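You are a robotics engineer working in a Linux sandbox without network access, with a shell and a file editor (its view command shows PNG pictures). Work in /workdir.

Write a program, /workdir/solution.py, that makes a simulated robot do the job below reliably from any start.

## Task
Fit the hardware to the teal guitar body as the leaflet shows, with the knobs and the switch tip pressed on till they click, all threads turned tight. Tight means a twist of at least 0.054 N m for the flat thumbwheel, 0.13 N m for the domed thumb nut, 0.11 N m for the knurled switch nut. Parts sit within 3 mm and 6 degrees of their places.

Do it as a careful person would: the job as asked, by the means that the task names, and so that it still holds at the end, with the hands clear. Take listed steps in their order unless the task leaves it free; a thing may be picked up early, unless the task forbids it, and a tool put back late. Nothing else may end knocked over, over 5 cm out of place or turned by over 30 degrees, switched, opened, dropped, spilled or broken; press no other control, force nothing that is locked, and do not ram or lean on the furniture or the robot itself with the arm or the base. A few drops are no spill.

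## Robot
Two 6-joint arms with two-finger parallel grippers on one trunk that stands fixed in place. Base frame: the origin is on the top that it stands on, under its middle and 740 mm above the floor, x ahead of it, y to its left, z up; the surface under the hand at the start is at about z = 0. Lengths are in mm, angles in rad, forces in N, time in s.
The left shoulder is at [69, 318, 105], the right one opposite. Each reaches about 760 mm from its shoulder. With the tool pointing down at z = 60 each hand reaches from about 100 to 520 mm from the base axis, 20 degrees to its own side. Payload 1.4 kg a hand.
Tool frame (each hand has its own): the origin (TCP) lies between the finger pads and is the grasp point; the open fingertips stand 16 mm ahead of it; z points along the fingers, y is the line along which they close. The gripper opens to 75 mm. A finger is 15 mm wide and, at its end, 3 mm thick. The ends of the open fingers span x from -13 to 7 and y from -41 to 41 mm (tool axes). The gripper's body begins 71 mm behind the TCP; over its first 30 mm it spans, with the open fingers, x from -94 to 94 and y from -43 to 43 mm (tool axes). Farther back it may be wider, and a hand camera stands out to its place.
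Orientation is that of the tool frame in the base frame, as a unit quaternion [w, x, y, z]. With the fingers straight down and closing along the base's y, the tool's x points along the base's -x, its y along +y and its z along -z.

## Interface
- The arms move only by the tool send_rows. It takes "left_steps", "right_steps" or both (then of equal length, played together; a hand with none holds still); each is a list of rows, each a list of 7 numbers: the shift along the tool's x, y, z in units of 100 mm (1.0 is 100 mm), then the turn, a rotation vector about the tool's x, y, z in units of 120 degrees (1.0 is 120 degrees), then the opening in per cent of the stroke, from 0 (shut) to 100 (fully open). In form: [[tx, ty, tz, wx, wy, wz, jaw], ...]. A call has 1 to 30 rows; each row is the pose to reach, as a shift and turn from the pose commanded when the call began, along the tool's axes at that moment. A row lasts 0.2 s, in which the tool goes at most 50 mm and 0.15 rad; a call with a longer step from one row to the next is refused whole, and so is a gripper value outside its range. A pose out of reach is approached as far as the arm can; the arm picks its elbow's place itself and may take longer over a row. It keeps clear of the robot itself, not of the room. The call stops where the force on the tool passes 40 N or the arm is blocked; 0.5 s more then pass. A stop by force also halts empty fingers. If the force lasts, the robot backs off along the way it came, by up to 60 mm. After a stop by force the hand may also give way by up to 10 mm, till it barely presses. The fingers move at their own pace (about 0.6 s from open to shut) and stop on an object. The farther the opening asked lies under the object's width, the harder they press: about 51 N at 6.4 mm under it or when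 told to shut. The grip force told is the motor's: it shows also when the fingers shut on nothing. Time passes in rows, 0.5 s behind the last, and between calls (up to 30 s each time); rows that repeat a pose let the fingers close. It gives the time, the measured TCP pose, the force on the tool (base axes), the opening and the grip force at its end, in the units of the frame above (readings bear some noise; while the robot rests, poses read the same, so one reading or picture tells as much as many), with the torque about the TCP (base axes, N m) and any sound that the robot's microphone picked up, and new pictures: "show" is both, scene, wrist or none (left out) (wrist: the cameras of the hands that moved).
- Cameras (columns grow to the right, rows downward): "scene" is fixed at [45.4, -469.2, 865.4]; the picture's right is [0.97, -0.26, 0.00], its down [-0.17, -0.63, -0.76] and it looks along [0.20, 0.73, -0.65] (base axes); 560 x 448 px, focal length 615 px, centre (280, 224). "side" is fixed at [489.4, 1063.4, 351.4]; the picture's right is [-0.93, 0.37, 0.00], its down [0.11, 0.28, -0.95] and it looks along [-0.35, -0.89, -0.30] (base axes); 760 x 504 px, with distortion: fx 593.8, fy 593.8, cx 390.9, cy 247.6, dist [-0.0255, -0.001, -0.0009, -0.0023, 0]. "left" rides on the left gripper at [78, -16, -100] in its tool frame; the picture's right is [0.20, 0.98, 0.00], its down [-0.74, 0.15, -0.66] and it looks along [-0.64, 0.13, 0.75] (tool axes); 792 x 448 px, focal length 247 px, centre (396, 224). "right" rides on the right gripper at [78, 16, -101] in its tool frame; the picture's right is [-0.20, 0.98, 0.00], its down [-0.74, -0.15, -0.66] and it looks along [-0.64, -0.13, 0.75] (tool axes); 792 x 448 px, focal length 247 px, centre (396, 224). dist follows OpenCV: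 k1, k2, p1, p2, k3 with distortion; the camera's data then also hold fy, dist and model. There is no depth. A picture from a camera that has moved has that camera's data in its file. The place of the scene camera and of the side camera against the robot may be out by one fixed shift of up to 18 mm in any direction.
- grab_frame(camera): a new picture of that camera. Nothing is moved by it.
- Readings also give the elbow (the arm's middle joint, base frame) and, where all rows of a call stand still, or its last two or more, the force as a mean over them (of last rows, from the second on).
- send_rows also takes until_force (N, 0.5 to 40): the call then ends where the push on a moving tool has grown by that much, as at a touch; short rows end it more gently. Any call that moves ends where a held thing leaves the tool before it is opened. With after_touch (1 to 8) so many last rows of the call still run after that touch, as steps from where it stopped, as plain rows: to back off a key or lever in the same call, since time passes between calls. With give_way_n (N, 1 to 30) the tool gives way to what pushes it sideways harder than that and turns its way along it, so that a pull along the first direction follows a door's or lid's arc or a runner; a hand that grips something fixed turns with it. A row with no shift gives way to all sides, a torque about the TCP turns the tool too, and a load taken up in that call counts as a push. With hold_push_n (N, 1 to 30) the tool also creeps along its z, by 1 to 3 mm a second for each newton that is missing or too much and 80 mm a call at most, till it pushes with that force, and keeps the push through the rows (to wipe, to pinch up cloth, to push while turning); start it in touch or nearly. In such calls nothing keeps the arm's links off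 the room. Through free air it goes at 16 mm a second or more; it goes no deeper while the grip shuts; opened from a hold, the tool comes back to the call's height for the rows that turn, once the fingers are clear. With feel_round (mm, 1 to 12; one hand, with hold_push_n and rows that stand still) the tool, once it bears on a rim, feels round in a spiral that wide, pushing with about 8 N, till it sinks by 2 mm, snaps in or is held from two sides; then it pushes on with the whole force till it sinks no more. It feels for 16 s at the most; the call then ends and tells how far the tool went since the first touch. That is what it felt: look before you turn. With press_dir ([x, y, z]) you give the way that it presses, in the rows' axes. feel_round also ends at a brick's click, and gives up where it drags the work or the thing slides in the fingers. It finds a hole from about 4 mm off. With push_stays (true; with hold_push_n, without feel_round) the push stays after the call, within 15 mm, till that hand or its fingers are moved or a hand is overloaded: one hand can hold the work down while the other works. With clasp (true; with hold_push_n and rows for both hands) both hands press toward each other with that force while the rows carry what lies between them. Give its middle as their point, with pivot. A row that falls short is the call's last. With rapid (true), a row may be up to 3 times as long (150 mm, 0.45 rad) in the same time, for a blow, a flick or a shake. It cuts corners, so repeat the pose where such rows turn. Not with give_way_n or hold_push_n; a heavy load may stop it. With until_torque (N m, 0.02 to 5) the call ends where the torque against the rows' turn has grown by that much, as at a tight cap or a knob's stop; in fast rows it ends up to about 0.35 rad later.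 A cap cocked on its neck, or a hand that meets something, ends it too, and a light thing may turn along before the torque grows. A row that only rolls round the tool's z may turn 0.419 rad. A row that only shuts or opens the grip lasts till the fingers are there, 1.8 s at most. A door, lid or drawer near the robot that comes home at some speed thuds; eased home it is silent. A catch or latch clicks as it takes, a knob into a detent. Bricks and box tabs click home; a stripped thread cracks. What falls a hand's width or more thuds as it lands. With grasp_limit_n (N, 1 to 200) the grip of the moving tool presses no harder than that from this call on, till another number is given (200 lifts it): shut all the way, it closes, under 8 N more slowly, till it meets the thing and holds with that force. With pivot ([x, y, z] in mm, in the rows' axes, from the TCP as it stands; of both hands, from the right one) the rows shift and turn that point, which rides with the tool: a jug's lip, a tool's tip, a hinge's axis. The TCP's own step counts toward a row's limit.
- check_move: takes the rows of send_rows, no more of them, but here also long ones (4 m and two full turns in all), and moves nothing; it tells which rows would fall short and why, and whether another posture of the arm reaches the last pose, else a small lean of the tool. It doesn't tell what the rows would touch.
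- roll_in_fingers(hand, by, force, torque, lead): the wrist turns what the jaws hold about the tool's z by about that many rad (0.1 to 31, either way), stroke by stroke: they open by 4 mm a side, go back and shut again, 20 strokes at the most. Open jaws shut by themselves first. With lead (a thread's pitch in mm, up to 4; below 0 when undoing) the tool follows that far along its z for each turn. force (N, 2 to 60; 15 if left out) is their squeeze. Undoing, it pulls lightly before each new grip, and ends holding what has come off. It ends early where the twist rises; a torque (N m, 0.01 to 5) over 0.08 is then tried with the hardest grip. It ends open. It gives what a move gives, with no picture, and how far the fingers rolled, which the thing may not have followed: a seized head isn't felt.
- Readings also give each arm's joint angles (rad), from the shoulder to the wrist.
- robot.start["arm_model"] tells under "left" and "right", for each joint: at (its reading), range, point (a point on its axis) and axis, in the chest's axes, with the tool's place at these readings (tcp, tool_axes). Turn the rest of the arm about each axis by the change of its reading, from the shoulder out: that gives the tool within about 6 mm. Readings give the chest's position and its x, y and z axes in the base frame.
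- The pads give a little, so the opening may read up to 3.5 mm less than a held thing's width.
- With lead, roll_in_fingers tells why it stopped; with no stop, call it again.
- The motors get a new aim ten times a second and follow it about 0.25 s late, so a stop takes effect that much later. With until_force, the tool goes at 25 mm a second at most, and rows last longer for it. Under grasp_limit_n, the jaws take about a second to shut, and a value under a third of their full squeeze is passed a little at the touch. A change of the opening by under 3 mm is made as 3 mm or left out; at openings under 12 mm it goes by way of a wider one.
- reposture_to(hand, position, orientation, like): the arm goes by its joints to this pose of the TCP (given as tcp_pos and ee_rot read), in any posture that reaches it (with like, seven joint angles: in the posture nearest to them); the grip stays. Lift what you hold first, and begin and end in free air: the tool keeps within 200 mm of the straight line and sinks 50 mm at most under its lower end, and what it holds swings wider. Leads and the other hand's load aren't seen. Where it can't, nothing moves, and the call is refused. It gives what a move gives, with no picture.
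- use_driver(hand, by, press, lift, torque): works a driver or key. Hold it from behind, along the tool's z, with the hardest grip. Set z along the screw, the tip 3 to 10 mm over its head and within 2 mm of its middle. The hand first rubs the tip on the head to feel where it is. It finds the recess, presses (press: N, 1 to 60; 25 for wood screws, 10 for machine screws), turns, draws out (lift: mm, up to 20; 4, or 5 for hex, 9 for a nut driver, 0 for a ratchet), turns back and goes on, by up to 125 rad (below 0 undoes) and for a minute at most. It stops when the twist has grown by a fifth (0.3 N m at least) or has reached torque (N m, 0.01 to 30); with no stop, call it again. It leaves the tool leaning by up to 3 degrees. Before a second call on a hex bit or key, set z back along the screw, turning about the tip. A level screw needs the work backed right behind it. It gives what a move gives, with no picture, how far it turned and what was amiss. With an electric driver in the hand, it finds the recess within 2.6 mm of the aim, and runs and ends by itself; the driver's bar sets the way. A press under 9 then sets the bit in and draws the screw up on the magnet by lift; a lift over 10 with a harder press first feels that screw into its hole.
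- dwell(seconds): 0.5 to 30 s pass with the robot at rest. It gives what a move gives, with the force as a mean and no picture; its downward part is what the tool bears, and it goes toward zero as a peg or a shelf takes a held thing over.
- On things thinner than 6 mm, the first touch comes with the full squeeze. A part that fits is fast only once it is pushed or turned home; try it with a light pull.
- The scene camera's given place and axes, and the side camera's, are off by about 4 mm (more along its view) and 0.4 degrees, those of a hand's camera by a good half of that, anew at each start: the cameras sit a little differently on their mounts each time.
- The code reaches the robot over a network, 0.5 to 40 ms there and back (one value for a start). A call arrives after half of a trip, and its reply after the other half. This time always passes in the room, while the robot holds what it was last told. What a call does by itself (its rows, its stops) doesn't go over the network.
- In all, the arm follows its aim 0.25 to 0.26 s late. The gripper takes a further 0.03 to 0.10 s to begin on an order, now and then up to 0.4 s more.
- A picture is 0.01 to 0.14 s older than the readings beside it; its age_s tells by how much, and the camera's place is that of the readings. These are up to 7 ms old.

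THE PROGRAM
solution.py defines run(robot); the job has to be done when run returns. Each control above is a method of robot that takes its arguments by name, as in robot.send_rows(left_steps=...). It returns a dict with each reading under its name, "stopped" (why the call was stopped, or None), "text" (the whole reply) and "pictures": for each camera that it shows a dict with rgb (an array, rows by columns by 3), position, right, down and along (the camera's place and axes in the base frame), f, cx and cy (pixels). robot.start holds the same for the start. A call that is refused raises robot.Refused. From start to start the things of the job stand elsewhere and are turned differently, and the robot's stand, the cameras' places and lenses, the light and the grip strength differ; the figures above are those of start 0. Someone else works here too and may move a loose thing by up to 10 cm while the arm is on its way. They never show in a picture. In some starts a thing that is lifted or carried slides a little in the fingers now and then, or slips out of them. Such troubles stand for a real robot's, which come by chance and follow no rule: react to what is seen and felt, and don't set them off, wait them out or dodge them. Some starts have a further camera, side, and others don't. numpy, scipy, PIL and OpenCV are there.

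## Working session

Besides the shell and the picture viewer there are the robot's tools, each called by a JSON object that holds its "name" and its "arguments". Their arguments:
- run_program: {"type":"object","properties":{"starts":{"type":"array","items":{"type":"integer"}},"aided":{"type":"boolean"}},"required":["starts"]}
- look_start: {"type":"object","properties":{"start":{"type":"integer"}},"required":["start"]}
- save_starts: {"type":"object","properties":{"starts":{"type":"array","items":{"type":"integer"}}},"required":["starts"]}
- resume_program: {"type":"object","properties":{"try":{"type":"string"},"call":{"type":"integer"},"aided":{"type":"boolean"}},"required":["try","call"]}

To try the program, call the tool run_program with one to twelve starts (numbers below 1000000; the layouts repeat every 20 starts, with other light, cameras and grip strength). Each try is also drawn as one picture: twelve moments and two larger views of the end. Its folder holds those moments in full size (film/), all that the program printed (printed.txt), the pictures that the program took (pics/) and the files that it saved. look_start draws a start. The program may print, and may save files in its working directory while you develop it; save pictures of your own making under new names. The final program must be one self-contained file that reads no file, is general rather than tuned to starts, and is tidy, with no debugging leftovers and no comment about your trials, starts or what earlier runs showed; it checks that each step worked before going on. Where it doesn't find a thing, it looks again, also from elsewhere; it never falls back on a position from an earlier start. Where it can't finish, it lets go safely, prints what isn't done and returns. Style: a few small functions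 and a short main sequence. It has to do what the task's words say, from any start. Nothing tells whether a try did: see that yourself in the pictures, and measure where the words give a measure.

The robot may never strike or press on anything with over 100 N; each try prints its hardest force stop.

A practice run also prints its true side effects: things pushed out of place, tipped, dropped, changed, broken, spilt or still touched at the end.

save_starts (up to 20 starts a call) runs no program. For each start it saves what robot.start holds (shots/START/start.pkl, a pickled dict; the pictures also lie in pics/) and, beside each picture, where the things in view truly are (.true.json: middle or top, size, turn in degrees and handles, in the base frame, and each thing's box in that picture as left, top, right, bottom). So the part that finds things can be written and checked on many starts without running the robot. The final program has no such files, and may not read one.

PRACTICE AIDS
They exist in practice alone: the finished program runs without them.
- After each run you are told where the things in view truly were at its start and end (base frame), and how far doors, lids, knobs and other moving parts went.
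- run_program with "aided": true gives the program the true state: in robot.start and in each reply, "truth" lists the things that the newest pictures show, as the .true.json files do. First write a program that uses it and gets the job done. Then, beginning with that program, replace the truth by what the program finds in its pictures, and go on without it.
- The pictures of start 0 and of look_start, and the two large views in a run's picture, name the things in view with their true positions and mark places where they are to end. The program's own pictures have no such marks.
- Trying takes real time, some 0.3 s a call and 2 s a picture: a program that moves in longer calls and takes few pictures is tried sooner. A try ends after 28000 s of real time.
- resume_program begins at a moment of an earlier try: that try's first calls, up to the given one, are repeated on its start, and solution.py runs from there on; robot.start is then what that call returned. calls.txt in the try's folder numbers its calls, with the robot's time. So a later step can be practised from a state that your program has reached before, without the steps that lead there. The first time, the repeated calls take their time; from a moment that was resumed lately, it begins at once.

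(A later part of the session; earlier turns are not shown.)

```bash
cd /workdir/src; cat 10_geometry.py 20_shapes.py
```

```text
"""Fit the hardware to the teal guitar body, in the order of the leaflet.

Everything is measured with the hand cameras, by fitting the outlines of known
shapes to the edges in a picture. Lengths are in mm and angles in degrees.
"""
import contextlib
import functools
import itertools
import re
from dataclasses import dataclass, field

import cv2
import numpy as np
from scipy import fft

inv, norm, rad = np.linalg.inv, np.linalg.norm, np.radians


class Trouble(Exception):
    """A step did not work out."""


class Lost(Exception):
    """The job cannot be finished."""


# ------------------------------------------------------------------ poses

def twist(x):
    """The pose for a shift and a rotation vector (rad)."""
    pose = np.eye(4)
    pose[:3, :3], pose[:3, 3] = cv2.Rodrigues(np.array(x[3:], float))[0], x[:3]
    return pose


def untwist(pose):
    return np.r_[pose[:3, 3], cv2.Rodrigues(np.ascontiguousarray(pose[:3, :3]))[0].ravel()]


def shift(x=0.0, y=0.0, z=0.0):
    return twist([x, y, z, 0, 0, 0])


def turn(degrees, axis=(0, 0, 1)):
    return twist([0, 0, 0, *rad(degrees) * np.array(axis, float)])


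def apply(pose, points):
    return np.asarray(points) @ pose[:3, :3].T + pose[:3, 3]


def bearing(vector):
    return np.degrees(np.arctan2(vector[1], vector[0]))


def tilt(pose):
    """The angle between a pose's z axis and the vertical."""
    return np.degrees(np.arccos(min(1.0, abs(pose[2, 2]))))


def spread(x, y, z, lean, yaw):
    """Standard deviations of a pose."""
    return np.r_[x, y, z, rad([lean, lean, yaw])]


def span(reach, step=0.5):
    return np.arange(-reach, reach + step / 2, step)


def upright(pose):
    return shift(*pose[:3, 3]) @ turn(bearing(pose[:3, 0]))


def leant(degrees):
    """A hand's pose, tipped back toward its camera."""
    return turn(-degrees, (0, 1, 0))


def pointed(hand, way, degrees):
    """A hand's pose, leant about the fingertips so that they point a way."""
    heading = rad(bearing(way))
    return shift(*hand[:3, 3]) @ turn(degrees, (np.sin(heading), -np.cos(heading), 0)) @ shift(*-hand[:3, 3]) @ hand


def poised(hand, height):
    """A hand's pose, raised a little and then drawn back along its fingers."""
    return shift(z=6) @ hand @ shift(z=height - 6)


def line(start, end, step, angle):
    """Poses from one to another, in even steps no longer than so many mm and rad."""
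    move = untwist(inv(start) @ end)
    count = int(max(norm(move[:3]) / step, norm(move[3:]) / angle)) + 1
    return [start @ twist(move * k / count) for k in range(1, count + 1)]


# ------------------------------------------------------------------ shapes
# A shape is a list of convex point sets: solids, and flat marks such as holes.
# A part stands on its origin, with its long side along x.

def disc(radius, z, x=0.0, y=0.0):
    angle = rad(np.arange(0, 360, 12))
    return np.c_[x + radius * np.cos(angle), y + radius * np.sin(angle), np.full(30, z)]


def plate(length, width, z, corner=0.0, x=0.0, y=0.0):
    angle = rad(np.arange(7.5, 360, 15))
    rim = np.c_[np.cos(angle), np.sin(angle)]
    rim = np.sign(rim) * [length / 2 - corner, width / 2 - corner] + corner * rim / rim.max()
    return np.c_[rim + [x, y], np.full(24, z)]


def lathe(profile, x=0.0, y=0.0):
    return np.vstack([disc(radius, z, x, y) for radius, z in profile])


def bar(length, width, foot, top, corner=0.0, bevel=0.0, x=0.0, y=0.0):
    return np.vstack([plate(length - 2 * cut, width - 2 * cut, z, max(corner - cut, 0), x, y)
                      for cut, z in ((0, foot), (0, top - bevel), (bevel, top))])


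def peg(radius, foot, top, x, y):
    return lathe([(radius, foot), (radius, top - 1), (radius - 0.8, top)], x, y)


# A hand's frame lies between the fingertips, with z up the fingers and x away from the camera.
TCP = shift(z=15) @ turn(180, (0, 1, 0))
FINGER_CUTS = [(-6.1, 5.6, -0.1, 3.1, 1.0), (-5.9, 24.7, 0.4, 5.8, 22.9), (-6.2, 76.7, 4.3, 28.8, 79.0)]
GRIPPER_RIBS = [(-94, 86), (0, 86), (38, 86), (76, 86), (94, 86), (0, 125), (44, 125), (44, 170)]


def fingers(gap):
    """The lower and upper halves of both fingers."""
    cuts = [np.array([[front, gap / 2 + inner, z], [front, gap / 2 + outer, z], [back, gap / 2 + inner, z]])
            for front, back, inner, outer, z in FINGER_CUTS]
    return [np.vstack(cuts[k:k + 2]) * [1, side, 1] for side in (1, -1) for k in (0, 1)]


def hand_points(gap):
    """Points along the edges of the fingers, and of the gripper's body behind them."""
    corners = np.reshape([(x, side * (gap / 2 + y), z) for side in (1, -1) for front, back, inner, outer, z in FINGER_CUTS
                          for x, y in ((front, inner), (front, outer), (back, inner))], (2, 3, 3, 3))
    edges = [corners[:, k] + share * (corners[:, k + 1] - corners[:, k]) for k in (0, 1) for share in (0, 0.33, 0.66)]
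    return np.vstack([np.reshape(edges, (-1, 3)), [(x, y, z) for x, z in GRIPPER_RIBS for y in span(45, 15)]])


# The body's origin is on its top, in the middle of the cavity next to the bridge.
# Its edge is rounded off beyond the outline of the flat top.
BODY_HEIGHT, BODY_ROUNDING = 44.0, 5.0
BODY_OUTLINE = np.float32([
    (-80.2, 153.1), (-104.7, 140.2), (-122.5, 123.8), (-134.9, 104.3), (-141.8, 82.3), (-143, 59.6), (-138.5, 36.4),
    (-128.9, 11.4), (-98.7, -46.1), (-95.2, -56.5), (-93, -68.3), (-93.6, -81.4), (-98.2, -96.6), (-112, -129.9),
    (-116.1, -149.2), (-115.6, -165.1), (-111.4, -181.2), (-104.6, -193.7), (-95.2, -202.1), (-88.1, -203.8),
    (-79.3, -201.1), (-72, -193.7), (-65.9, -182.4), (-55.4, -156), (-49.7, -148.9), (-45.1, -146.6),
    (-37.5, -148.9), (-24.6, -160), (-13.7, -163.3), (-1.9, -163.4), (27.8, -159.9), (44.8, -161.2), (49.2, -162.4),
    (56.3, -174.2), (61.2, -187.7), (70.6, -227.5), (75.7, -239), (86.3, -248.2), (93.1, -250.3), (100.7, -248.7),
    (104.6, -245.4), (112.8, -234.5), (119.2, -214.9), (121.9, -190.8), (120.3, -167.5), (114.8, -144.4),
    (99.6, -104), (95.2, -86.4), (95, -71.2), (97.9, -56.8), (104.1, -40.6), (128.7, 7.4), (137.4, 29.7),
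    (142.8, 51.2), (144.5, 71.9), (143, 91.4), (138.6, 105.5), (132.8, 111.9), (126.7, 113.2), (101.8, 107),
    (90.1, 105.7), (76.6, 108.3), (63.3, 116), (52.1, 125.5), (32.9, 143.8), (22.4, 152), (11.9, 157.7),
    (-0.5, 161.6), (-24.5, 163.7), (-52.3, 160.9)])
LEAFLET_FOOT = shift(168, 335, -BODY_HEIGHT)
BRIDGE_CAVITY, NECK_CAVITY, JACK_CAVITY, SWITCH = (0, 0), (0, -76), (-78, -32), (72, -90)
POSTS, STUDS = [(-37, 46), (37, 46)], [(-41, 88), (41, 88)]
NECK_POTS, TAIL_POTS = [(-110, 26), (-80, 58)], [(-116, 84), (-82, 122)]
POTS = NECK_POTS + TAIL_POTS
CAVITIES = [plate(71.4, 39.4, 0, 0, *BRIDGE_CAVITY), plate(71.4, 39.4, 0, 0, *NECK_CAVITY),
            plate(19.4, 41.4, 0, 0, *JACK_CAVITY), plate(44, 45.2, 0, 0, 0, -135.7)]
PEGS = ([peg(1.9, 1.9, 22.7, *at) for at in POSTS] + [lathe([(5.1, 0), (5.1, 1.9)], *at) for at in POSTS]
        + [peg(2.9, 2, 11.8, *at) for at in POTS] + [lathe([(4.7, 0), (4.7, 2)], *at) for at in POTS]
        + [peg(2.8, 0, 21.6, *at) for at in STUDS] + [peg(5.7, 0, 11, *SWITCH), peg(1.8, 11, 26.4, *SWITCH)])


# Least and most brightness, warmth and greenness of a finish, against the bench round it.
GOLD, CHROME = ((-9, -9, 0.07), (9, 9, 9)), ((-1, -9, -9), (9, -0.02, 0.04))
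BLACK, CREAM = ((-9, -9, -9), (-0.2, 0.12, 0.05)), ((0.15, -9, -9), (9, 0.07, 0.09))
ORANGE, MIXED = ((-0.5, 0.3, -9), (9, 9, 9)), ((-9, -9, -9), (9, 9, 9))


@dataclass(eq=False)
class Kind:
    """A kind of part."""
    name: str
    size: tuple     # length, width and height
    finish: tuple
    solids: list    # the outlines that a camera can rely on
    marks: list     # holes and other flat outlines on them
    face: list      # its level outlines as seen from above, all at about one height
    grip: float = 0     # the height at which the fingertips hold it
    tipped: float = 0   # how far it has fallen over, with its top toward y

    shape = property(lambda self: self.solids + self.marks)
    round = property(lambda self: self.size[0] == self.size[1])

    def footprint(self, margin=0.0, z=0.0):
        length, width = np.add(self.size[:2], 2 * margin)
        return plate(length, width, z, width / 2 if self.round else max(margin, 0) + 2)

    def volume(self):
        return np.vstack([self.footprint(), self.footprint(0, self.size[2])])


def poles(z):
    return [disc(2.6, z, x, y) for x in range(-25, 26, 10) for y in (-9, 9)]


def holes(radius, z, apart):
    return [disc(radius, z, x) for x in (-apart / 2, apart / 2)]


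def knob(name, finish):
    return Kind(name, (23.6, 23.6, 16), finish, [lathe([(11.8, 0), (11.8, 13), (11.4, 15)])], [disc(7.1, 16)],
                [disc(11.6, 15), disc(7.1, 15)])


BOBBINS = [bar(68, 18.6, 2.5, 25.3, 8.7, 0.5, 0, y) for y in (-9.2, 9.2)]
JACK = Kind('jack plate', (55, 28, 18), CHROME, [bar(55, 27.5, 12, 14.5, 12.3, 0.6), plate(54, 26.5, 14.5, 11.8)],
            [disc(3, 18)], [plate(55, 27.3, 14.3, 12.3), disc(3, 14.3)], grip=10)
GOLD_PICKUP = Kind('gold pickup', (70, 38, 26), GOLD, [bar(70, 37.8, 0, 25, 2.6, 1.5)], poles(25.3),
                   [plate(69, 37, 25, 2), *poles(25)], grip=14)
BLACK_PICKUP = Kind('black pickup', (70, 38, 26), BLACK, [bar(69.6, 37.6, 0, 2.5, 1.5), *BOBBINS], poles(25.7),
                    [plate(68, 37, 25.4, 8.7), *poles(25.4)], grip=14)
WASHER = Kind('washer', (34, 34, 4), CREAM, [lathe([(17.1, 0), (17.1, 4)])], [disc(6.2, 4)], [disc(17, 4), disc(6.2, 4)])
WHEEL = Kind('thumbwheel', (21, 21, 6), GOLD, [lathe([(10.6, 0), (10.6, 5.2), (10, 5.8)])], [disc(2.2, 5.8), disc(10.3, 5.7)],
             [disc(10.5, 5.6), disc(2.1, 5.6)])
RING = Kind('ring', (90, 48, 8), CREAM, [bar(90, 47.8, 0, 7.6, 1.3)], [plate(71.5, 39.3, 7.6)],
            [plate(90, 48, 7.6, 1.3), plate(71.5, 39.3, 7.6)])
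NUT = Kind('switch nut', (19.5, 19.5, 6), BLACK, [lathe([(9.7, 0), (9.7, 5.8)])], [], [disc(9.7, 3), disc(5.6, 3)])
TAILPIECE = Kind('tailpiece', (102, 18, 14), CHROME, [bar(102, 18, 11.5, 14, 7, 2.4)], holes(3.3, 14, 82),
                 [plate(101, 17, 13.5, 7), *holes(3.3, 13.5, 82)])
BRIDGE = Kind('bridge', (90, 14, 13), GOLD, [bar(90, 13.8, 0, 10, 6, 1)], holes(2.3, 10, 74),
              [plate(90, 14, 10, 6), *holes(2.3, 10, 74)])
TIP = Kind('switch tip', (10.4, 10.4, 16), CREAM, [lathe([(5.2, 0), (5.2, 13.2), (3.5, 16)])], [], [disc(5.2, 13)])
DOME = Kind('domed nut', (18, 18, 13), CHROME, [lathe([(9, 0), (9, 9.3)]), lathe([(9, 9.3), (8, 10.6), (5.5, 12), (0.5, 13)])],
            [], [disc(9, 9.5)])
ORANGE_KNOB, BLACK_KNOB = knob('orange knob', ORANGE), knob('black knob', BLACK)


def fallen(kind, degrees, solids=None, marks=(), finish=None):
    """The kind of thing that a part is when it has fallen over."""
    solids = solids or kind.solids
    corners = apply(turn(-degrees, (1, 0, 0)), np.vstack(solids))
    length, width, height = size = tuple(np.ptp(corners, axis=0).round())
    rest = shift(0, -width / 2 - corners[:, 1].min(), -corners[:, 2].min()) @ turn(-degrees, (1, 0, 0))
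    solids, marks = ([apply(rest, points) for points in shape] for shape in (solids, marks))
    face = plate(length, width, height / 2 if kind.round and degrees < 180 else height, width / 2 if length == width else 2)
    return Kind(kind.name, size, finish or kind.finish, solids, marks, [face, *marks], height / 2 - 1, degrees)


SADDLED = [*BRIDGE.solids, bar(62, 7, 10, 13)]
STRING_HOLES = [apply(shift(x, -9, 6) @ turn(90, (1, 0, 0)), disc(1.3, 0)) for x in span(26, 10.4)]
FALLEN = [fallen(JACK, 67, [*JACK.solids, bar(40.7, 18.7, 0, 12, 1)], finish=MIXED),
          *[fallen(GOLD_PICKUP, degrees) for degrees in (90, 180)],
          fallen(BLACK_PICKUP, 90, finish=MIXED), fallen(BLACK_PICKUP, 180, finish=GOLD), fallen(WHEEL, 90),
          fallen(TAILPIECE, 90, [bar(102, 18, 0, 14, 7, 2.4)], STRING_HOLES),
          fallen(TAILPIECE, 180, [bar(102, 18, 0, 14, 7, 2.4)], holes(3.3, 0, 82)),
          fallen(BRIDGE, 90, SADDLED), fallen(BRIDGE, 170, SADDLED, holes(2.3, 0, 74)),
          *[fallen(kind, 90) for kind in (TIP, DOME, ORANGE_KNOB, BLACK_KNOB)], fallen(TIP, 180, marks=[disc(2, 0)]),
          *[fallen(kind, 180, marks=[disc(3.1, 0)]) for kind in (DOME, ORANGE_KNOB, BLACK_KNOB)]]


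@dataclass(eq=False)
class Step:
    """A part and its place on the body."""
    kind: Kind
    at: tuple
    entry: float        # the height of its foot where it meets its peg or rim
    seat: float         # and where it is home
    yaw: float = 0
    torque: float = 0   # N m that make its thread tight
    clicks: bool = False

    starts_on_top = property(lambda self: self.kind in (NUT, DOME))

    def pose(self, height):
        return shift(*self.at, height) @ turn(self.yaw)


LEAFLET = [Step(JACK, JACK_CAVITY, 0, -12.3, yaw=90), Step(GOLD_PICKUP, BRIDGE_CAVITY, 0, -12.5),
           Step(BLACK_PICKUP, NECK_CAVITY, 0, -12.5),
           Step(WASHER, SWITCH, 11, 0), *[Step(WHEEL, at, 22.7, 1.9, torque=0.054) for at in POSTS],
           *[Step(RING, at, 10, 0) for at in (BRIDGE_CAVITY, NECK_CAVITY)],
           Step(NUT, SWITCH, 11, 4, torque=0.11), Step(TAILPIECE, (0, 88), 21.6, 0), Step(BRIDGE, (0, 46), 22.7, 7.7),
           Step(TIP, SWITCH, 26.4, 15, clicks=True), *[Step(DOME, at, 21.6, 14, torque=0.13) for at in STUDS],
           *[Step(ORANGE_KNOB, at, 11.8, 1, clicks=True) for at in NECK_POTS],
           *[Step(BLACK_KNOB, at, 11.8, 1, clicks=True) for at in TAIL_POTS]]
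KINDS = list({step.kind: None for step in LEAFLET})


def rests_of(kind):
    """A kind of part, upright and in the other ways in which it can lie."""
    return [other for other in KINDS + FALLEN if other.name == kind.name]
```

```bash
cd /workdir/src; cat 30_vision.py 40_arm.py
```

```text
# ------------------------------------------------------------------ fitting shapes to pictures

def teal(colour):
    return (colour[..., 1] - colour[..., 0]) / (colour[..., 1] + colour[..., 0] + 20)


def sample(image, pixels):
    grid = np.asarray(pixels, np.float32).reshape(-1, np.shape(pixels)[-2], 2)
    values = cv2.remap(image, grid, None, cv2.INTER_LINEAR, borderMode=cv2.BORDER_REPLICATE)
    return values.reshape(np.shape(pixels)[:-1] + image.shape[2:])


def tones(colour):
    """Brightness, warmth (red to blue) and greenness of colours, as logarithms."""
    mix = np.float32([[0.3, 0.5, 0.2], [1, 0, -1], [-0.5, 1, -0.5]])
    return np.log(colour + np.float32(12)) @ mix.T


def grain(image, faint):
    """The direction of the edges in an image, as complex numbers of twice its angle and a size up to 1."""
    down, across = (cv2.Sobel(image, cv2.CV_32F, *order, scale=1 / 8).reshape(*image.shape[:2], -1)
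                    for order in ((0, 1), (1, 0)))
    return ((across + 1j * down) ** 2).sum(2) / ((across ** 2 + down ** 2).sum(2) + faint ** 2)


def colour_grain(image):
    return grain(tones(image) * np.float32([1, 1.5, 1.5]), 0.025)


@dataclass
class Fit:
    pose: np.ndarray        # in the camera's frame
    weight: np.ndarray      # what the edges tell about a twist of that pose
    edges: int              # points of the outline that lie on an edge
    support: float          # their share of the visible outline


class View:
    """A picture of a hand camera, with the pose of the camera."""

    def __init__(self, picture, arm):
        self.image = cv2.GaussianBlur(picture['rgb'].astype(np.float32), (0, 0), 0.6)
        self.focal, self.centre = picture['f'], np.array([picture['cx'], picture['cy']]) - 0.5
        self.joints, self.gap, self.camera = arm.joints, arm.gap, arm.hand @ arm.mount
        self.hidden = np.zeros(self.image.shape[:2], np.uint8)
        self.hidden[300:, 170:620] = 1
        self.hide(fingers(self.gap), inv(arm.mount))

    def grain(self):
        lines = colour_grain(self.image)
        return np.dstack([lines.real, lines.imag])

    def bench_tones(self):
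        colours = tones(self.image[:200:4, ::4]).reshape(-1, 3)
        wooden = (colours[:, 1] > 0.1) & (colours[:, 2] < 0.1)
        return np.median(colours[wooden] if wooden.any() else colours, axis=0)

    def project(self, pose, points):
        points = apply(pose, points)
        return points[..., :2] / np.maximum(points[..., 2:], 5) * self.focal + self.centre

    def hull(self, pose, points):
        return cv2.convexHull(np.round(self.project(pose, points)).astype(np.int32))

    def hide(self, shape, pose):
        for solid in shape:
            cv2.fillConvexPoly(self.hidden, self.hull(pose, solid), 1)
            cv2.polylines(self.hidden, [self.hull(pose, solid)], True, 1, 5)

    def shows(self, pixels):
        inside = ((pixels > 3) & (pixels < np.array(self.hidden.shape[::-1]) - 4)).all(-1)
        column, row = np.moveaxis(np.where(inside[..., None], pixels + 0.5, 0).astype(int), -1, 0)
        return inside & (self.hidden[row, column] == 0)

    def rim(self, pose):
        """Points at which the sight passes over the body's far edge, and their outward normals in the picture."""
        sides = np.roll(BODY_OUTLINE, -1, 0) - BODY_OUTLINE
        k, share = np.array([(k, at / length) for k, length in enumerate(norm(sides, axis=1))
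                             for at in np.arange(1.5, length, 3)]).T
        along = np.c_[sides, 0 * sides[:, 0]][k.astype(int)]
        centres = np.c_[BODY_OUTLINE[k.astype(int)], 0 * k - BODY_ROUNDING - 0.25] + share[:, None] * along
        outward = np.cross(along, inv(pose)[:3, 3] - centres)
        outward /= norm(outward, axis=1)[:, None]
        points, normals = centres + BODY_ROUNDING * outward, outward @ pose[:2, :3].T
        far = (outward[:, 2] > 0.05) & (apply(pose, points)[:, 2] > 30)
        return np.c_[points, normals / norm(normals, axis=1)[:, None], 0 * k][far]

    def outline(self, shape, pose, screens=(), of_body=False):
        """Visible points on a shape's outlines, and their outward normals in the picture."""
        heights = np.full(self.hidden.shape, -1e3, np.float32)
        for solid in sorted([*shape, *screens], key=lambda points: points[:, 2].max()):
            if np.ptp(solid[:, 2]) > 0 and apply(pose, solid)[:, 2].min() > 10:
                cv2.fillConvexPoly(heights, self.hull(pose, solid), solid[:, 2].max())
        found = [self.rim(pose) if of_body else np.zeros((0, 6))]
        for solid in shape:
            if apply(pose, solid)[:, 2].min() > 10:
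                pixels = self.project(pose, solid)
                start = cv2.convexHull(pixels.astype(np.float32), returnPoints=False).ravel()
                end = np.roll(start, -1)
                side = pixels[end] - pixels[start]
                length = norm(side, axis=1) + 1e-9
                along = np.arange(1, min(length.sum(), 3000), 2.0)
                k = np.searchsorted(np.cumsum(length), along)
                share = 1 - (np.cumsum(length)[k] - along) / length[k]
                points = solid[start[k]] + share[:, None] * (solid[end[k]] - solid[start[k]])
                normals = side[k, ::-1] * [1, -1] / length[k, None]
                found.append(np.c_[points, normals, np.full(len(k), solid[:, 2].max())])
        points, normals, top = np.split(np.vstack(found), [3, 5], axis=1)
        pixels = self.project(pose, points)
        seen = np.flatnonzero(self.shows(pixels))
        outer, inner = (heights[tuple(np.round(pixels[seen] + step * normals[seen]).astype(int).T[::-1])]
                        for step in (2.5, -1.5))
        seen = seen[(outer < points[seen, 2] + 0.5) & (inner < top[seen, 0] + 0.1)]
        return points[seen], normals[seen]

    def edges(self, pixels, normals, reach, on_teal):
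        """How far along each normal the likeliest edge lies, and how strong it is."""
        steps = np.arange(-reach - 3, reach + 3.1, 0.5)
        line, across = pixels[:, None] + steps[:, None] * normals[:, None], normals[:, None, ::-1] * [1, -1]
        colours = sum(sample(self.image, line + side * across) for side in (-1, 0, 1)) / 3
        slope = norm(colours[:, 6:-4] - colours[:, 4:-6], axis=2)
        inner, outer, steps = colours[:, 1:-9], colours[:, 9:-1], steps[5:-5]
        strength = slope / np.sqrt(20 + (inner + outer).mean(2) / 2)
        inner, outer = teal(inner[on_teal]), teal(outer[on_teal])
        strength[on_teal] *= np.clip([(outer - inner) / 0.15, outer / 0.1 + 0.5, (0.12 - inner) / 0.1], 0, 1).prod(0)
        peaks = (slope[:, 1:-1] >= slope[:, 2:]) & (slope[:, 1:-1] > slope[:, :-2])
        strength = strength[:, 1:-1] * peaks * np.exp(-(steps[1:-1] / reach) ** 2)
        row, best = np.arange(len(pixels)), strength.argmax(1)
        left, middle, right = (slope[row, best + k] for k in range(3))
        return steps[best + 1] + 0.25 * (left - right) / np.minimum(left - 2 * middle + right, -1e-6), strength[row, best]

    def fit(self, shape, guess, doubt, reaches=(4, 3, 2, 2), screens=(), of_body=False, start=None):
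        """Move a shape from a guessed pose, no further than doubt suggests, onto the picture's edges."""
        pose = guess if start is None else start
        for reach in reaches:
            points, normals = self.outline(shape, pose, screens, of_body)
            if len(points) < 6:
                return Fit(pose, np.zeros((6, 6)), 0, 0.0)
            pixels = self.project(pose, points)
            offset, strength = self.edges(pixels, normals, reach, of_body & (points[:, 2] >= 0))
            goal, trust = (pixels * normals).sum(1) + offset, np.clip(strength / 0.6 - 0.5, 0, 1)
            for _ in range(3):
                seen = apply(pose, points)
                error = goal - (self.project(pose, points) * normals).sum(1)
                pull = np.c_[normals, -(normals * seen[:, :2]).sum(1) / seen[:, 2]] * self.focal / seen[:, 2:]
                pull = pull @ pose[:3, :3]
                slopes = np.c_[pull, np.cross(points, pull)]
                weights = trust / (1 + (4 * error / reach) ** 2) / (reach / 2) ** 2
                weight = slopes.T @ (slopes * weights[:, None])
                away = untwist(inv(guess) @ pose) / doubt ** 2
                pose = pose @ twist(np.linalg.solve(weight + np.diag(doubt ** -2), slopes.T @ (weights * error) - away))
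        hits = trust * (abs(error) < 0.9)
        return Fit(pose, weight, int(hits.sum()), hits.mean())

    def agreement(self, shape, pose, screens=()):
        """How well the picture's edges run along each point of a shape's outlines, from -1 to 1."""
        points, normals = self.outline(shape, pose, screens)
        if len(points) < 4:
            return np.zeros(1)
        pixels, expected = self.project(pose, points), (normals @ [1, -1j]) ** 2
        return np.max([(sample(self.grain, pixels + side * normals) @ [1, 1j] * expected).real for side in (-0.5, 0.5)], 0)

    def snap(self, kind, pose, xs, ys):
        """A part's pose, shifted within its own plane to where its outlines best match the picture."""
        points, normals = self.outline(kind.shape, pose)
        if len(points) < 4:
            return pose
        shifts = np.array(list(itertools.product(xs, ys, [0])))
        pixels = self.project(pose, points + shifts[:, None])
        match = (sample(self.grain, pixels) @ [1, 1j] * (normals @ [1, -1j]) ** 2).real * self.shows(pixels)
        return pose @ shift(*shifts[match.mean(1).argmax()])

    def likeness(self, kind, pose):
        """How much a part at a pose looks like the picture, up to 1."""
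        whole = self.agreement(kind.shape, pose).mean()
        return min(whole, self.agreement(kind.marks, pose, kind.solids).mean() + 0.25) if kind.marks else whole

    def from_above(self, plane, xs, ys):
        """The picture, redrawn on a grid in a plane; and where that is seen."""
        grid = np.stack(np.broadcast_arrays(xs[:, None], ys[None], 0), -1)
        pixels = self.project(inv(self.camera) @ plane, grid)
        return sample(self.image, pixels), self.shows(pixels)


# ------------------------------------------------------------------ arms

JOINTS = [0, 1, 3, 4, 5, 6]
STROKE = 75.0
ROW_UNITS = np.r_[[100] * 3, rad([120] * 3)]
TRAVEL_HEIGHT, HOVER = 110.0, 36.0
SWING_RADIUS = 430.0    # within which a hand and its load pass clear of the leaflet
BERTH = 12.0
PARKING = {'left': 40, 'right': 0}
LINK_MASSES = np.array([0, 1.5, 1.0, 0.5, 0.4, 0.8])
# Joint offsets, sag per N m, the hand's seat and the arm's foot, as far as they are likely to be off.
LIKELY_ERRORS = np.r_[rad([2] * 6), rad([0.3] * 6), spread(0.5, 0.5, 0.5, 0.3, 0.3), spread(0.5, 0.5, 0.5, 0.1, 0.1)]


def squared(pose):
    """The pose with exactly square axes."""
    left, _, right = np.linalg.svd(pose[:3, :3])
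    return np.block([[left @ right, pose[:3, 3:]], [pose[3]]])


class Arm:
    """One arm. Its poses are true ones: the errors of its readings are allowed for."""

    def __init__(self, robot, side):
        self.robot, self.side, self.reply = robot, side, robot.start
        model, chest = robot.start['arm_model'][side], np.array(robot.start['chest position'])
        self.zero, self.limits, self.pivots, self.axes = (np.array(model[key], float)[JOINTS]
                                                          for key in ('at', 'range', 'point', 'axis'))
        self.pivots += chest
        self.flange = shift(*model['tcp'] + chest)
        self.flange[:3, :3] = np.transpose(model['tool_axes'])
        self.flange = squared(self.flange) @ inv(TCP)
        picture = robot.start['pictures'][side]
        camera = shift(*picture['position'])
        camera[:3, :3] = np.c_[picture['right'], picture['down'], picture['along']]
        self.mount = inv(self.reading) @ squared(camera)
        self.errors = np.zeros(len(LIKELY_ERRORS))
        self.opening, self.partner, self.clicked = STROKE, None, False
        self.table = 0.0    # the height at which its fingertips meet the bench
        self.load = None    # the part that it holds, in the hand's frame

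    joints = property(lambda self: np.array(self.reply[self.side + '_joint angles'])[JOINTS])
    gap = property(lambda self: self.reply[self.side + '_finger_gap'])
    force = property(lambda self: np.array(self.reply[self.side + '_contact_force']))
    reading = property(lambda self: self.chain(self.joints)[0])
    hand = property(lambda self: self.hand_at(self.joints))
    foot = property(lambda self: self.pivots[0, :2])

    def chain(self, joints):
        """The hand's pose, the joints' axes and points on them, as the robot reckons them."""
        pose, axes, pivots = np.eye(4), [], []
        for angle, axis, pivot in zip(joints - self.zero, self.axes, self.pivots):
            axes.append(pose[:3, :3] @ axis)
            pivots.append(apply(pose, pivot))
            step = twist([0, 0, 0, *axis * angle])
            step[:3, 3] = pivot - step[:3, :3] @ pivot
            pose = pose @ step
        return pose @ self.flange, np.array(axes), np.array(pivots)

    def hand_at(self, joints):
        offsets, sag, seat, foot = self.errors.reshape(4, 6)
        pose, axes, pivots = self.chain(joints)
        centres = (pivots + np.vstack([pivots[1:], apply(pose, [-10, 0, 75])])) / 2
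        levers = np.triu(np.ones((6, 6))) * LINK_MASSES
        moments = levers @ centres - levers.sum(1)[:, None] * pivots
        torques = (axes * np.cross(moments, [0, 0, -9.81e-3])).sum(1)
        pose = self.chain(joints + offsets + sag * torques)[0] @ twist(seat)
        return shift(*self.foot) @ twist(foot) @ shift(*-self.foot) @ pose

    def joints_for(self, goal, margin=0.0):
        """Joint readings that put the hand at a pose, or None if it is out of reach."""
        if norm(goal[:2, 3] - self.foot) > 680:
            return None
        out = bearing(goal[:2, 3] - self.foot)
        roll = (bearing(goal[:3, 0]) - out + 180) % 360 - 180
        joints = np.array([rad(out) * self.axes[0, 2], 0.5, 1.4, 1.2, 1.57, rad(roll) * np.sign(self.axes[5, 2])])
        for _ in range(25):
            pose, (_, axes, pivots) = self.hand_at(joints), self.chain(joints)
            error = np.r_[goal[:3, 3] - pose[:3, 3], 200 * untwist(goal @ inv(pose))[3:]]
            if norm(error) < 0.05:
                inside = (joints > self.limits[:, 0] + margin) & (joints < self.limits[:, 1] - margin)
                return joints if inside.all() and joints[2] > 0.25 else None
            slopes = np.c_[np.cross(axes, pose[:3, 3] - pivots), 200 * axes].T
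            step = np.linalg.solve(slopes.T @ slopes + 10 * np.eye(6), slopes.T @ error)
            joints = joints + step / max(1, abs(step).max() / 0.4)
        return None

    def to_robot(self, pose):
        """The way from a pose to the nearest thing of the robot's that stands on the bench."""
        return min((foot - pose[:2, 3] for foot in (self.foot, self.partner.foot, np.zeros(2))), key=norm)

    def rows(self, start, poses):
        moves = [np.zeros(6)]
        for pose in poses:
            move = untwist(inv(start @ TCP) @ pose @ TCP)
            if norm(move[3:] - moves[-1][3:]) > np.pi:
                move[3:] *= 1 - 2 * np.pi / norm(move[3:])
            moves.append(move)
        return [[*map(float, move / ROW_UNITS), self.opening / STROKE * 100] for move in moves[1:]]

    def play(self, waypoints, step=47, **options):
        """Command straight lines through poses, given as the robot reckons them, in rows no longer than step.
        The arm keeps its present lag."""
        poses = [self.reading]
        for waypoint in waypoints:
            poses += line(poses[-1], waypoint, step, 0.42 if options.get('rapid') else 0.14)
        for first in range(0, len(poses) - 1, 30):
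            rows = self.rows(poses[first], poses[first + 1:first + 31])
            try:
                self.reply = self.robot.send_rows(**{self.side + '_steps': rows}, **options)
            except self.robot.Refused as refusal:
                raise Trouble(f'a move was refused: {refusal}')
            self.clicked |= any(sound in self.reply['text'] for sound in ('snap', 'click'))
            if self.reply['stopped'] and 'until_torque' in options and 'torque' in self.reply['stopped']:
                return
            if self.reply['stopped']:
                raise Trouble(f"the {self.side} hand {self.reply['stopped']}")
            if 'would meet' in self.reply['text'] and norm((self.reading - poses[:first + 31][-1])[:3, 3]) > 12:
                raise Trouble(f'the robot is in the way of its {self.side} hand')

    def solve(self, goal):
        joints = self.joints_for(goal, -0.2)
        if joints is None:
            raise Trouble('a pose is out of reach')
        return joints

    def reckoned(self, goal):
        return self.chain(self.solve(goal))[0]

    def move(self, *goals, step=30, **options):
        """Go through poses in straight lines."""
        self.play([self.reckoned(goal) for goal in goals], step, **options)

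    def slant(self, goal):
        """A small turn of every joint that raises the hand 9 mm over a pose, and tilts it as little as that allows."""
        joints = self.solve(goal)
        pose, axes, pivots = self.chain(joints)
        tilts = np.array(list(itertools.product(span(4), repeat=3)))
        slopes = np.c_[np.cross(axes, pose[:3, 3] - pivots), axes].T
        turns = np.linalg.solve(slopes, np.c_[np.zeros_like(tilts) + [0, 0, 9], rad(tilts)].T).T
        beyond = np.maximum(self.limits[:, 0] - joints - 3 * turns, joints + 3 * turns - self.limits[:, 1]).max(1)
        merit = np.minimum(np.degrees(abs(turns)).min(1), 0.8) - norm(tilts, axis=1) / 20 - 9 * np.maximum(beyond + 0.02, 0)
        return turns[merit.argmax()]

    def steer(self, aim, sight):
        """Come down on a pose from above. Every joint keeps turning one way, so that its friction stays the same,
        and the aim is corrected by sight on the way."""
        slant = self.slant(aim())
        self.swing(self.solve(aim()) + 3 * slant)
        for share, rows in ((2, 2), (1, 4), (0.35, 4), (0, 3)):
            route = np.linspace(self.joints, self.solve(aim()) + share * slant, rows + 1)
            self.play([self.chain(joints)[0] for joints in route[1:]])
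            if 0 < share < 2:
                sight()
        log('    off', show(inv(aim()) @ self.hand))

    def berth(self, goal):
        """How far the hand stays from meeting the robot itself if it comes down on a pose: BERTH at most,
        and minus infinity if it cannot get there."""
        way, stages = self.to_robot(goal) / norm(self.to_robot(goal)), []
        for nearer, height in ((0, HOVER), (0, 6), (0, 0), (BERTH / 3, 0), (BERTH / 1.5, 0), (BERTH, 0)):
            pose = shift(*nearer * way) @ (poised(goal, height) if height else goal)
            stages.append(self.joints_for(pose, 0 if nearer else 0.04))
            if stages[-1] is None:
                return -np.inf
        if not self.partner.load:
            self.partner.park()
        try:
            route = [*np.linspace(self.over(self.hand), self.over(goal), 6), *stages]
            rows = self.rows(self.reading, [self.chain(joints)[0] for joints in route])
            text = self.robot.check_move(**{self.side + '_steps': rows})['text']
        except (Trouble, self.robot.Refused):
            return -np.inf
        short = re.search(r'short: row (\d+)', text)
        if not short or 'the other arm' in text and self.partner.load:
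            return BERTH
        return {10: 0, 11: BERTH / 3, 12: BERTH / 1.5}.get(int(short[1]), -np.inf)

    def set_fingers(self, opening):
        self.opening = opening
        self.play([self.reading])

    def get_ready(self, opening):
        self.rise()
        self.set_fingers(opening)

    def bearing_down(self, force):
        return dict(hold_push_n=force, press_dir=(-(self.hand @ TCP)[2, :3]).tolist())

    def press(self, force, rows):
        """Sink till the hand bears down with a force."""
        self.play([self.reading] * rows, **self.bearing_down(force))

    def swing(self, joints):
        """Go by the joints, without dipping on the way."""
        start, poses = self.joints, [self.reading]
        low, high = self.chain(start)[0], self.chain(joints)[0]
        route = []
        for share in np.linspace(0, 1, 121)[1:]:
            between = start + share * (joints - start)
            pose = self.chain(between)[0]
            dip = low[2, 3] + share * (high[2, 3] - low[2, 3]) - pose[2, 3]
            between[1] -= max(dip, 0) / max(norm(pose[:2, 3] - self.foot), 150)
            route.append(self.chain(between)[0])
        for pose, following in zip(route, route[1:]):
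            if len(line(poses[-1], following, 45, 0.138)) > 1:
                poses.append(pose)
        self.play(poses[1:] + [high])

    def lift(self, height):
        """Draw the hand back along its fingers."""
        self.swing(self.aloft(self.hand @ shift(z=height)))

    def rise(self):
        with contextlib.suppress(Trouble):
            if self.hand[2, 3] < HOVER - 10:
                self.lift(HOVER - self.hand[2, 3])
        if self.hand[2, 3] < TRAVEL_HEIGHT - 10:
            self.swing(self.over(self.hand))

    def park(self):
        """Leave the middle of the bench to the other arm."""
        if (PARKING[self.side] - bearing(self.hand[:2, 3] - self.foot)) * np.sign(self.foot[1]) > 10:
            self.cross(self.aloft(shift(*self.foot, TRAVEL_HEIGHT) @ turn(PARKING[self.side]) @ shift(280)))

    def travel(self, joints):
        """Go through free air, with the other arm out of the way."""
        self.partner.park()
        self.cross(joints)

    def cross(self, joints):
        """Rise and swing across the bench, drawn in if it is a long way round."""
        self.rise()
        if abs(joints[0] - self.joints[0]) > 0.15:
            for pose in (self.hand, self.hand_at(joints)):
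                out = pose[:2, 3] - self.foot
                if norm(out) > SWING_RADIUS + 35:
                    self.swing(self.aloft(shift(*out * (SWING_RADIUS / norm(out) - 1)) @ pose))
        self.swing(joints)

    def over(self, goal):
        """Joints for travelling over a pose, or beside it if it is close to the arm's foot."""
        out = goal[:2, 3] - self.foot
        return self.aloft(shift(*out * max(0, 200 / norm(out) - 1), TRAVEL_HEIGHT - goal[2, 3]) @ goal)

    def go_over(self, goal):
        self.travel(self.over(goal))

    def aloft(self, goal):
        """Joints that hold the hand at a pose, leaning and rolling as much as that takes."""
        for lean in [*range(0, 60, 4), *range(-4, -30, -4)]:
            joints = self.joints_for(pointed(goal, goal[:2, 3] - self.foot, lean), np.r_[[0.04] * 5, -2])
            if joints is not None:
                return np.clip(joints, self.limits[:, 0] + 0.04, self.limits[:, 1] - 0.04)
        raise Trouble('a pose is out of reach')

    def look(self):
        return View(self.robot.grab_frame(camera=self.side)['pictures'][self.side], self)
```

```bash
cd /workdir/src; cat 50_body.py 60_parts.py
```

```text
# ------------------------------------------------------------------ the body, and calibration by it

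def spot_body(view):
    """A rough pose of the body, from the shape of its teal top."""
    xs, ys = np.arange(0, 760, 2.0), np.arange(-560, 560, 2.0)
    colour, seen = view.from_above(shift(z=BODY_HEIGHT), xs, ys)
    top = (np.clip(teal(colour) / 0.1, -1, 1) * seen).astype(np.float32)
    best = (-1, None)
    for yaw in range(-42, 43, 6):
        outlines = [np.round(outline[:, :2] @ turn(yaw)[1::-1, :2].T / 2 + 145).astype(np.int32)
                    for outline in (BODY_OUTLINE, *CAVITIES)]
        inside = cv2.fillPoly(np.zeros((291, 291), np.uint8), outlines, 1)
        bands = cv2.dilate(inside, np.ones((15, 15))) - cv2.erode(inside, np.ones((15, 15)))
        match = cv2.filter2D(top, -1, np.float32(bands * (2.0 * inside - 1) / bands.sum()))
        i, j = np.unravel_index(match.argmax(), match.shape)
        best = max(best, (match[i, j], shift(xs[i], ys[j], BODY_HEIGHT) @ turn(yaw)), key=lambda pair: pair[0])
    return best[1]


def fit_body(view, rough, screens=()):
    guess, doubt = inv(view.camera) @ rough, spread(15, 15, 15, 5, 5)
    first = view.fit(CAVITIES, guess, doubt, (12, 9, 7, 5, 4), [*PEGS, *screens], True)
    return view.fit(CAVITIES + PEGS, guess, doubt, (4, 3, 3, 2, 2), screens, True, first.pose)


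def seat_camera(arm, views):
    """Find where the camera sits on the hand, from the fingers in its pictures."""
    mounts, guess, doubt = [], inv(arm.mount), spread(3, 3, 3, 0.01, 0.01)
    for view in views:
        masked, view.hidden = view.hidden, np.zeros_like(view.hidden)
        view.hidden[270:] = 1
        fits = [view.fit(fingers(view.gap), guess, doubt, (8, 6, 4, 3, 2, 2), start=guess @ shift(x, y))
                for x in span(3, 3) for y in span(6, 3)]
        mounts.append(inv(max(fits, key=lambda fit: fit.edges).pose)[:3, 3])
        view.hidden = masked
    arm.mount[:3, 3] = np.median(mounts, axis=0)


def calibrate(arms, sights, body):
    """Find the arms' errors and the body's pose, from (arm, view, fit) of the body."""
    def unpack(values):
        for arm, errors in zip(arms, values[4:].reshape(len(arms), -1)):
            arm.errors = errors * LIKELY_ERRORS
        return shift(values[0], values[1], BODY_HEIGHT + values[2]) @ turn(values[3])

    def misfits(values):
        placed = unpack(values)
        return np.array([scale @ untwist(inv(fit.pose) @ inv(arm.hand_at(view.joints) @ arm.mount) @ placed)
                         for (arm, view, fit), scale in zip(sights, scales)])

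    play = np.diag(spread(0.7, 0.7, 0.7, 0.2, 0.2) ** 2)
    scales = [inv(np.linalg.cholesky(play + inv(fit.weight + 1e-6 * np.eye(6)))) for _, _, fit in sights]
    values = np.r_[body[:2, 3], 0, bearing(body[:3, 0]), np.zeros(len(arms) * len(LIKELY_ERRORS))]
    prior = np.r_[0, 0, 1, 0, np.ones(len(values) - 4)]
    for tolerance in (1000, 30, 8, 4):
        misfit = misfits(values)
        slopes = np.array([(misfits(values + step) - misfit).ravel() * 100 for step in np.eye(len(values)) / 100])
        weights = np.repeat(1 / (1 + (norm(misfit, axis=1) / tolerance) ** 2), 6)
        values -= np.linalg.solve(slopes * weights @ slopes.T + np.diag(prior), slopes * weights @ misfit.ravel() + prior * values)
    return unpack(values)


def look_from(arm, radius, out, roll, stoop=0):
    """A view from a place given by its distance and direction from the arm's foot; stooping, it looks down more steeply."""
    place = shift(*arm.foot, TRAVEL_HEIGHT + 10 - stoop) @ turn(out) @ shift(radius)
    arm.travel(arm.aloft(place @ turn(roll) @ leant(-stoop)))
    return arm.look()


def sight_body(view):
    fit = fit_body(view, spot_body(view))
    return fit if fit.support > 0.6 and fit.edges > 200 else None


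def find_body(arms):
    """Look for the body with one hand after the other, and return its rough pose."""
    for out, arm in itertools.product((-40, -10, -65), arms):
        view = look_from(arm, 270, out * np.sign(arm.foot[1]), 0)
        fit = sight_body(view)
        if fit:
            return view.camera @ fit.pose
    raise Trouble('the teal body was not found')


def study_body(arms, body):
    """Look at the body from several sides with each hand, and calibrate the arms by it."""
    sights = []
    for arm in arms:
        middle, views = apply(body, [-10, -10, 0])[:2] - arm.foot, []
        for roll, back in ((-95, 30), (-50, 40), (0, 130), (0, 20), (50, 40), (95, 30)):
            place = middle - apply(turn(bearing(middle) + roll), [back, 0, 0])[:2]
            views.append(look_from(arm, min(norm(place), 460), bearing(place), roll))
        seat_camera(arm, views)
        fits = [(arm, view, sight_body(view)) for view in views]
        sights += [sight for sight in fits if sight[2]]
    return calibrate(arms, sights, body)


# ------------------------------------------------------------------ finding loose parts

CELL = 1.25


@functools.lru_cache(None)
def stencil(kind, yaw):
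    """The grain of a part's face."""
    half = int(np.hypot(*kind.size[:2]) / 2 / CELL) + 4
    image = np.zeros((4 * (2 * half + 1),) * 2, np.float32)
    for k, outline in enumerate(kind.face):
        corners = (apply(turn(yaw), outline)[:, 1::-1] / CELL + half) * 4 + 1.5
        cv2.fillConvexPoly(image, np.round(corners * 16).astype(np.int32), 0 if k else 1, shift=4)
    lines = grain(cv2.resize(cv2.GaussianBlur(image, (0, 0), 1.5), None, fx=0.25, fy=0.25, interpolation=cv2.INTER_AREA), 0.3)
    return lines / abs(lines).sum()


def likely_places(view, kind, area, reach):
    """Poses within reach of a level frame's origin at which a kind's face matches the view best."""
    xs, ys = (span(half, CELL) for half in reach)
    colour, seen = view.from_above(area @ shift(z=kind.face[0][0, 2]), xs, ys)
    lines = colour_grain(colour) * cv2.erode(seen.astype(np.uint8), np.ones((3, 3)))
    yaws = [0] if kind.round else range(0, 180, 4)
    size = [cv2.getOptimalDFTSize(n) for n in lines.shape]
    spectrum, matches = fft.fft2(lines.astype(np.complex64), size), []
    for yaw in yaws:
        half = len(stencil(kind, yaw)) // 2
        match = fft.ifft2(spectrum * fft.fft2(stencil(kind, yaw).astype(np.complex64), size).conj()).real
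        matches.append(np.roll(match, (half, half), (0, 1))[:len(xs), :len(ys)])
    best, which = np.max(matches, axis=0), np.argmax(matches, axis=0)
    peaks = np.argwhere((best == cv2.dilate(best, np.ones((9, 9)))) & (best > 0.4))
    peaks = sorted(peaks, key=lambda peak: -best[tuple(peak)])[:20 if kind.size[0] < 40 else 5]
    return [area @ shift(xs[i], ys[j]) @ turn(yaws[which[i, j]] + flip)
            for i, j in peaks for flip in ((0, 180) if 0 < kind.tipped < 180 else (0,))]


@dataclass(eq=False)
class Part:
    kind: Kind
    pose: np.ndarray
    score: float = 1.0

    place = property(lambda self: self.pose[:2, 3])
    top = property(lambda self: self.pose[2, 3] + self.kind.size[2])
    shape = property(lambda self: [apply(self.pose, solid) for solid in self.kind.shape])

    def distance(self, points):
        """How far points lie from it, as seen from above."""
        local = abs(apply(inv(self.pose), points)[..., :2])
        half = np.array(self.kind.size[:2]) / 2
        return norm(local, axis=-1) - half[0] if self.kind.round else norm(np.maximum(local - half, 0), axis=-1)


def has_finish(view, kind, pose):
    """Whether a thing has a part's colour, and bare bench round it."""
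    height = kind.face[0][0, 2]
    rim = kind.footprint(4)
    rim[:, 2] = np.where(rim[:, :2] @ inv(pose)[:2, 3] < 0, height, 0)
    face = kind.face[0] * [*(1 - 3.6 / np.ptp(kind.face[0], axis=0)[:2]), 1]
    rim, face = (view.project(pose, np.vstack([loop, (loop + np.roll(loop, 1, 0)) / 2])) for loop in (rim, face))
    if view.shows(face).mean() < 0.7 or view.shows(rim).mean() < 0.3:
        return False
    rim, face = (tones(sample(view.image, pixels[view.shows(pixels)])) for pixels in (rim, face))
    contrast = np.median(face, 0) - np.median(rim, 0)
    wooden = (abs(rim - view.bench_tones) < [0.8, 0.3, 0.09]).all(1).mean()
    return wooden > 0.6 and (contrast > kind.finish[0]).all() and (contrast < kind.finish[1]).all()


def matches(view, kind, area, reach):
    """Things in an area that have the outlines of a kind of part."""
    for rough in likely_places(view, kind, area, reach):
        pose = view.fit(kind.shape, inv(view.camera) @ rough, spread(2, 2, 0.7, 0.2, 2), (3, 2, 2)).pose
        yield Part(kind, view.camera @ pose, view.likeness(kind, pose))


def parts_in(view, kinds, least_score):
    """The parts that a view shows standing on the bench."""
    ahead = min(150, view.camera[2, 3] * np.tan(rad(tilt(view.camera))) - 50)
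    area = shift(*view.camera[:2, 3]) @ turn(bearing(view.camera[:3, 2])) @ shift(ahead)
    return [part for kind in kinds for part in matches(view, kind, area, (160, 280))
            if part.score > least_score and has_finish(view, kind, inv(view.camera) @ part.pose)]


def sift(sightings):
    """One part for each thing that was seen, the likeliest first. Big parts rule out small ones in their place."""
    def evidence(part):
        return sum(other.score ** 8 for other in sightings
                   if other.kind is part.kind and norm(other.place - part.place) < 12) ** 0.125 + part.score

    parts = []
    for part in sorted(sightings, key=lambda part: -evidence(part) - 0.2 * np.log(np.prod(part.kind.size))):
        if all(other.distance(part.pose[:3, 3]) > 8 and part.distance(other.pose[:3, 3]) > 8 for other in parts):
            parts.append(part)
    return sorted(parts, key=lambda part: -evidence(part))
```

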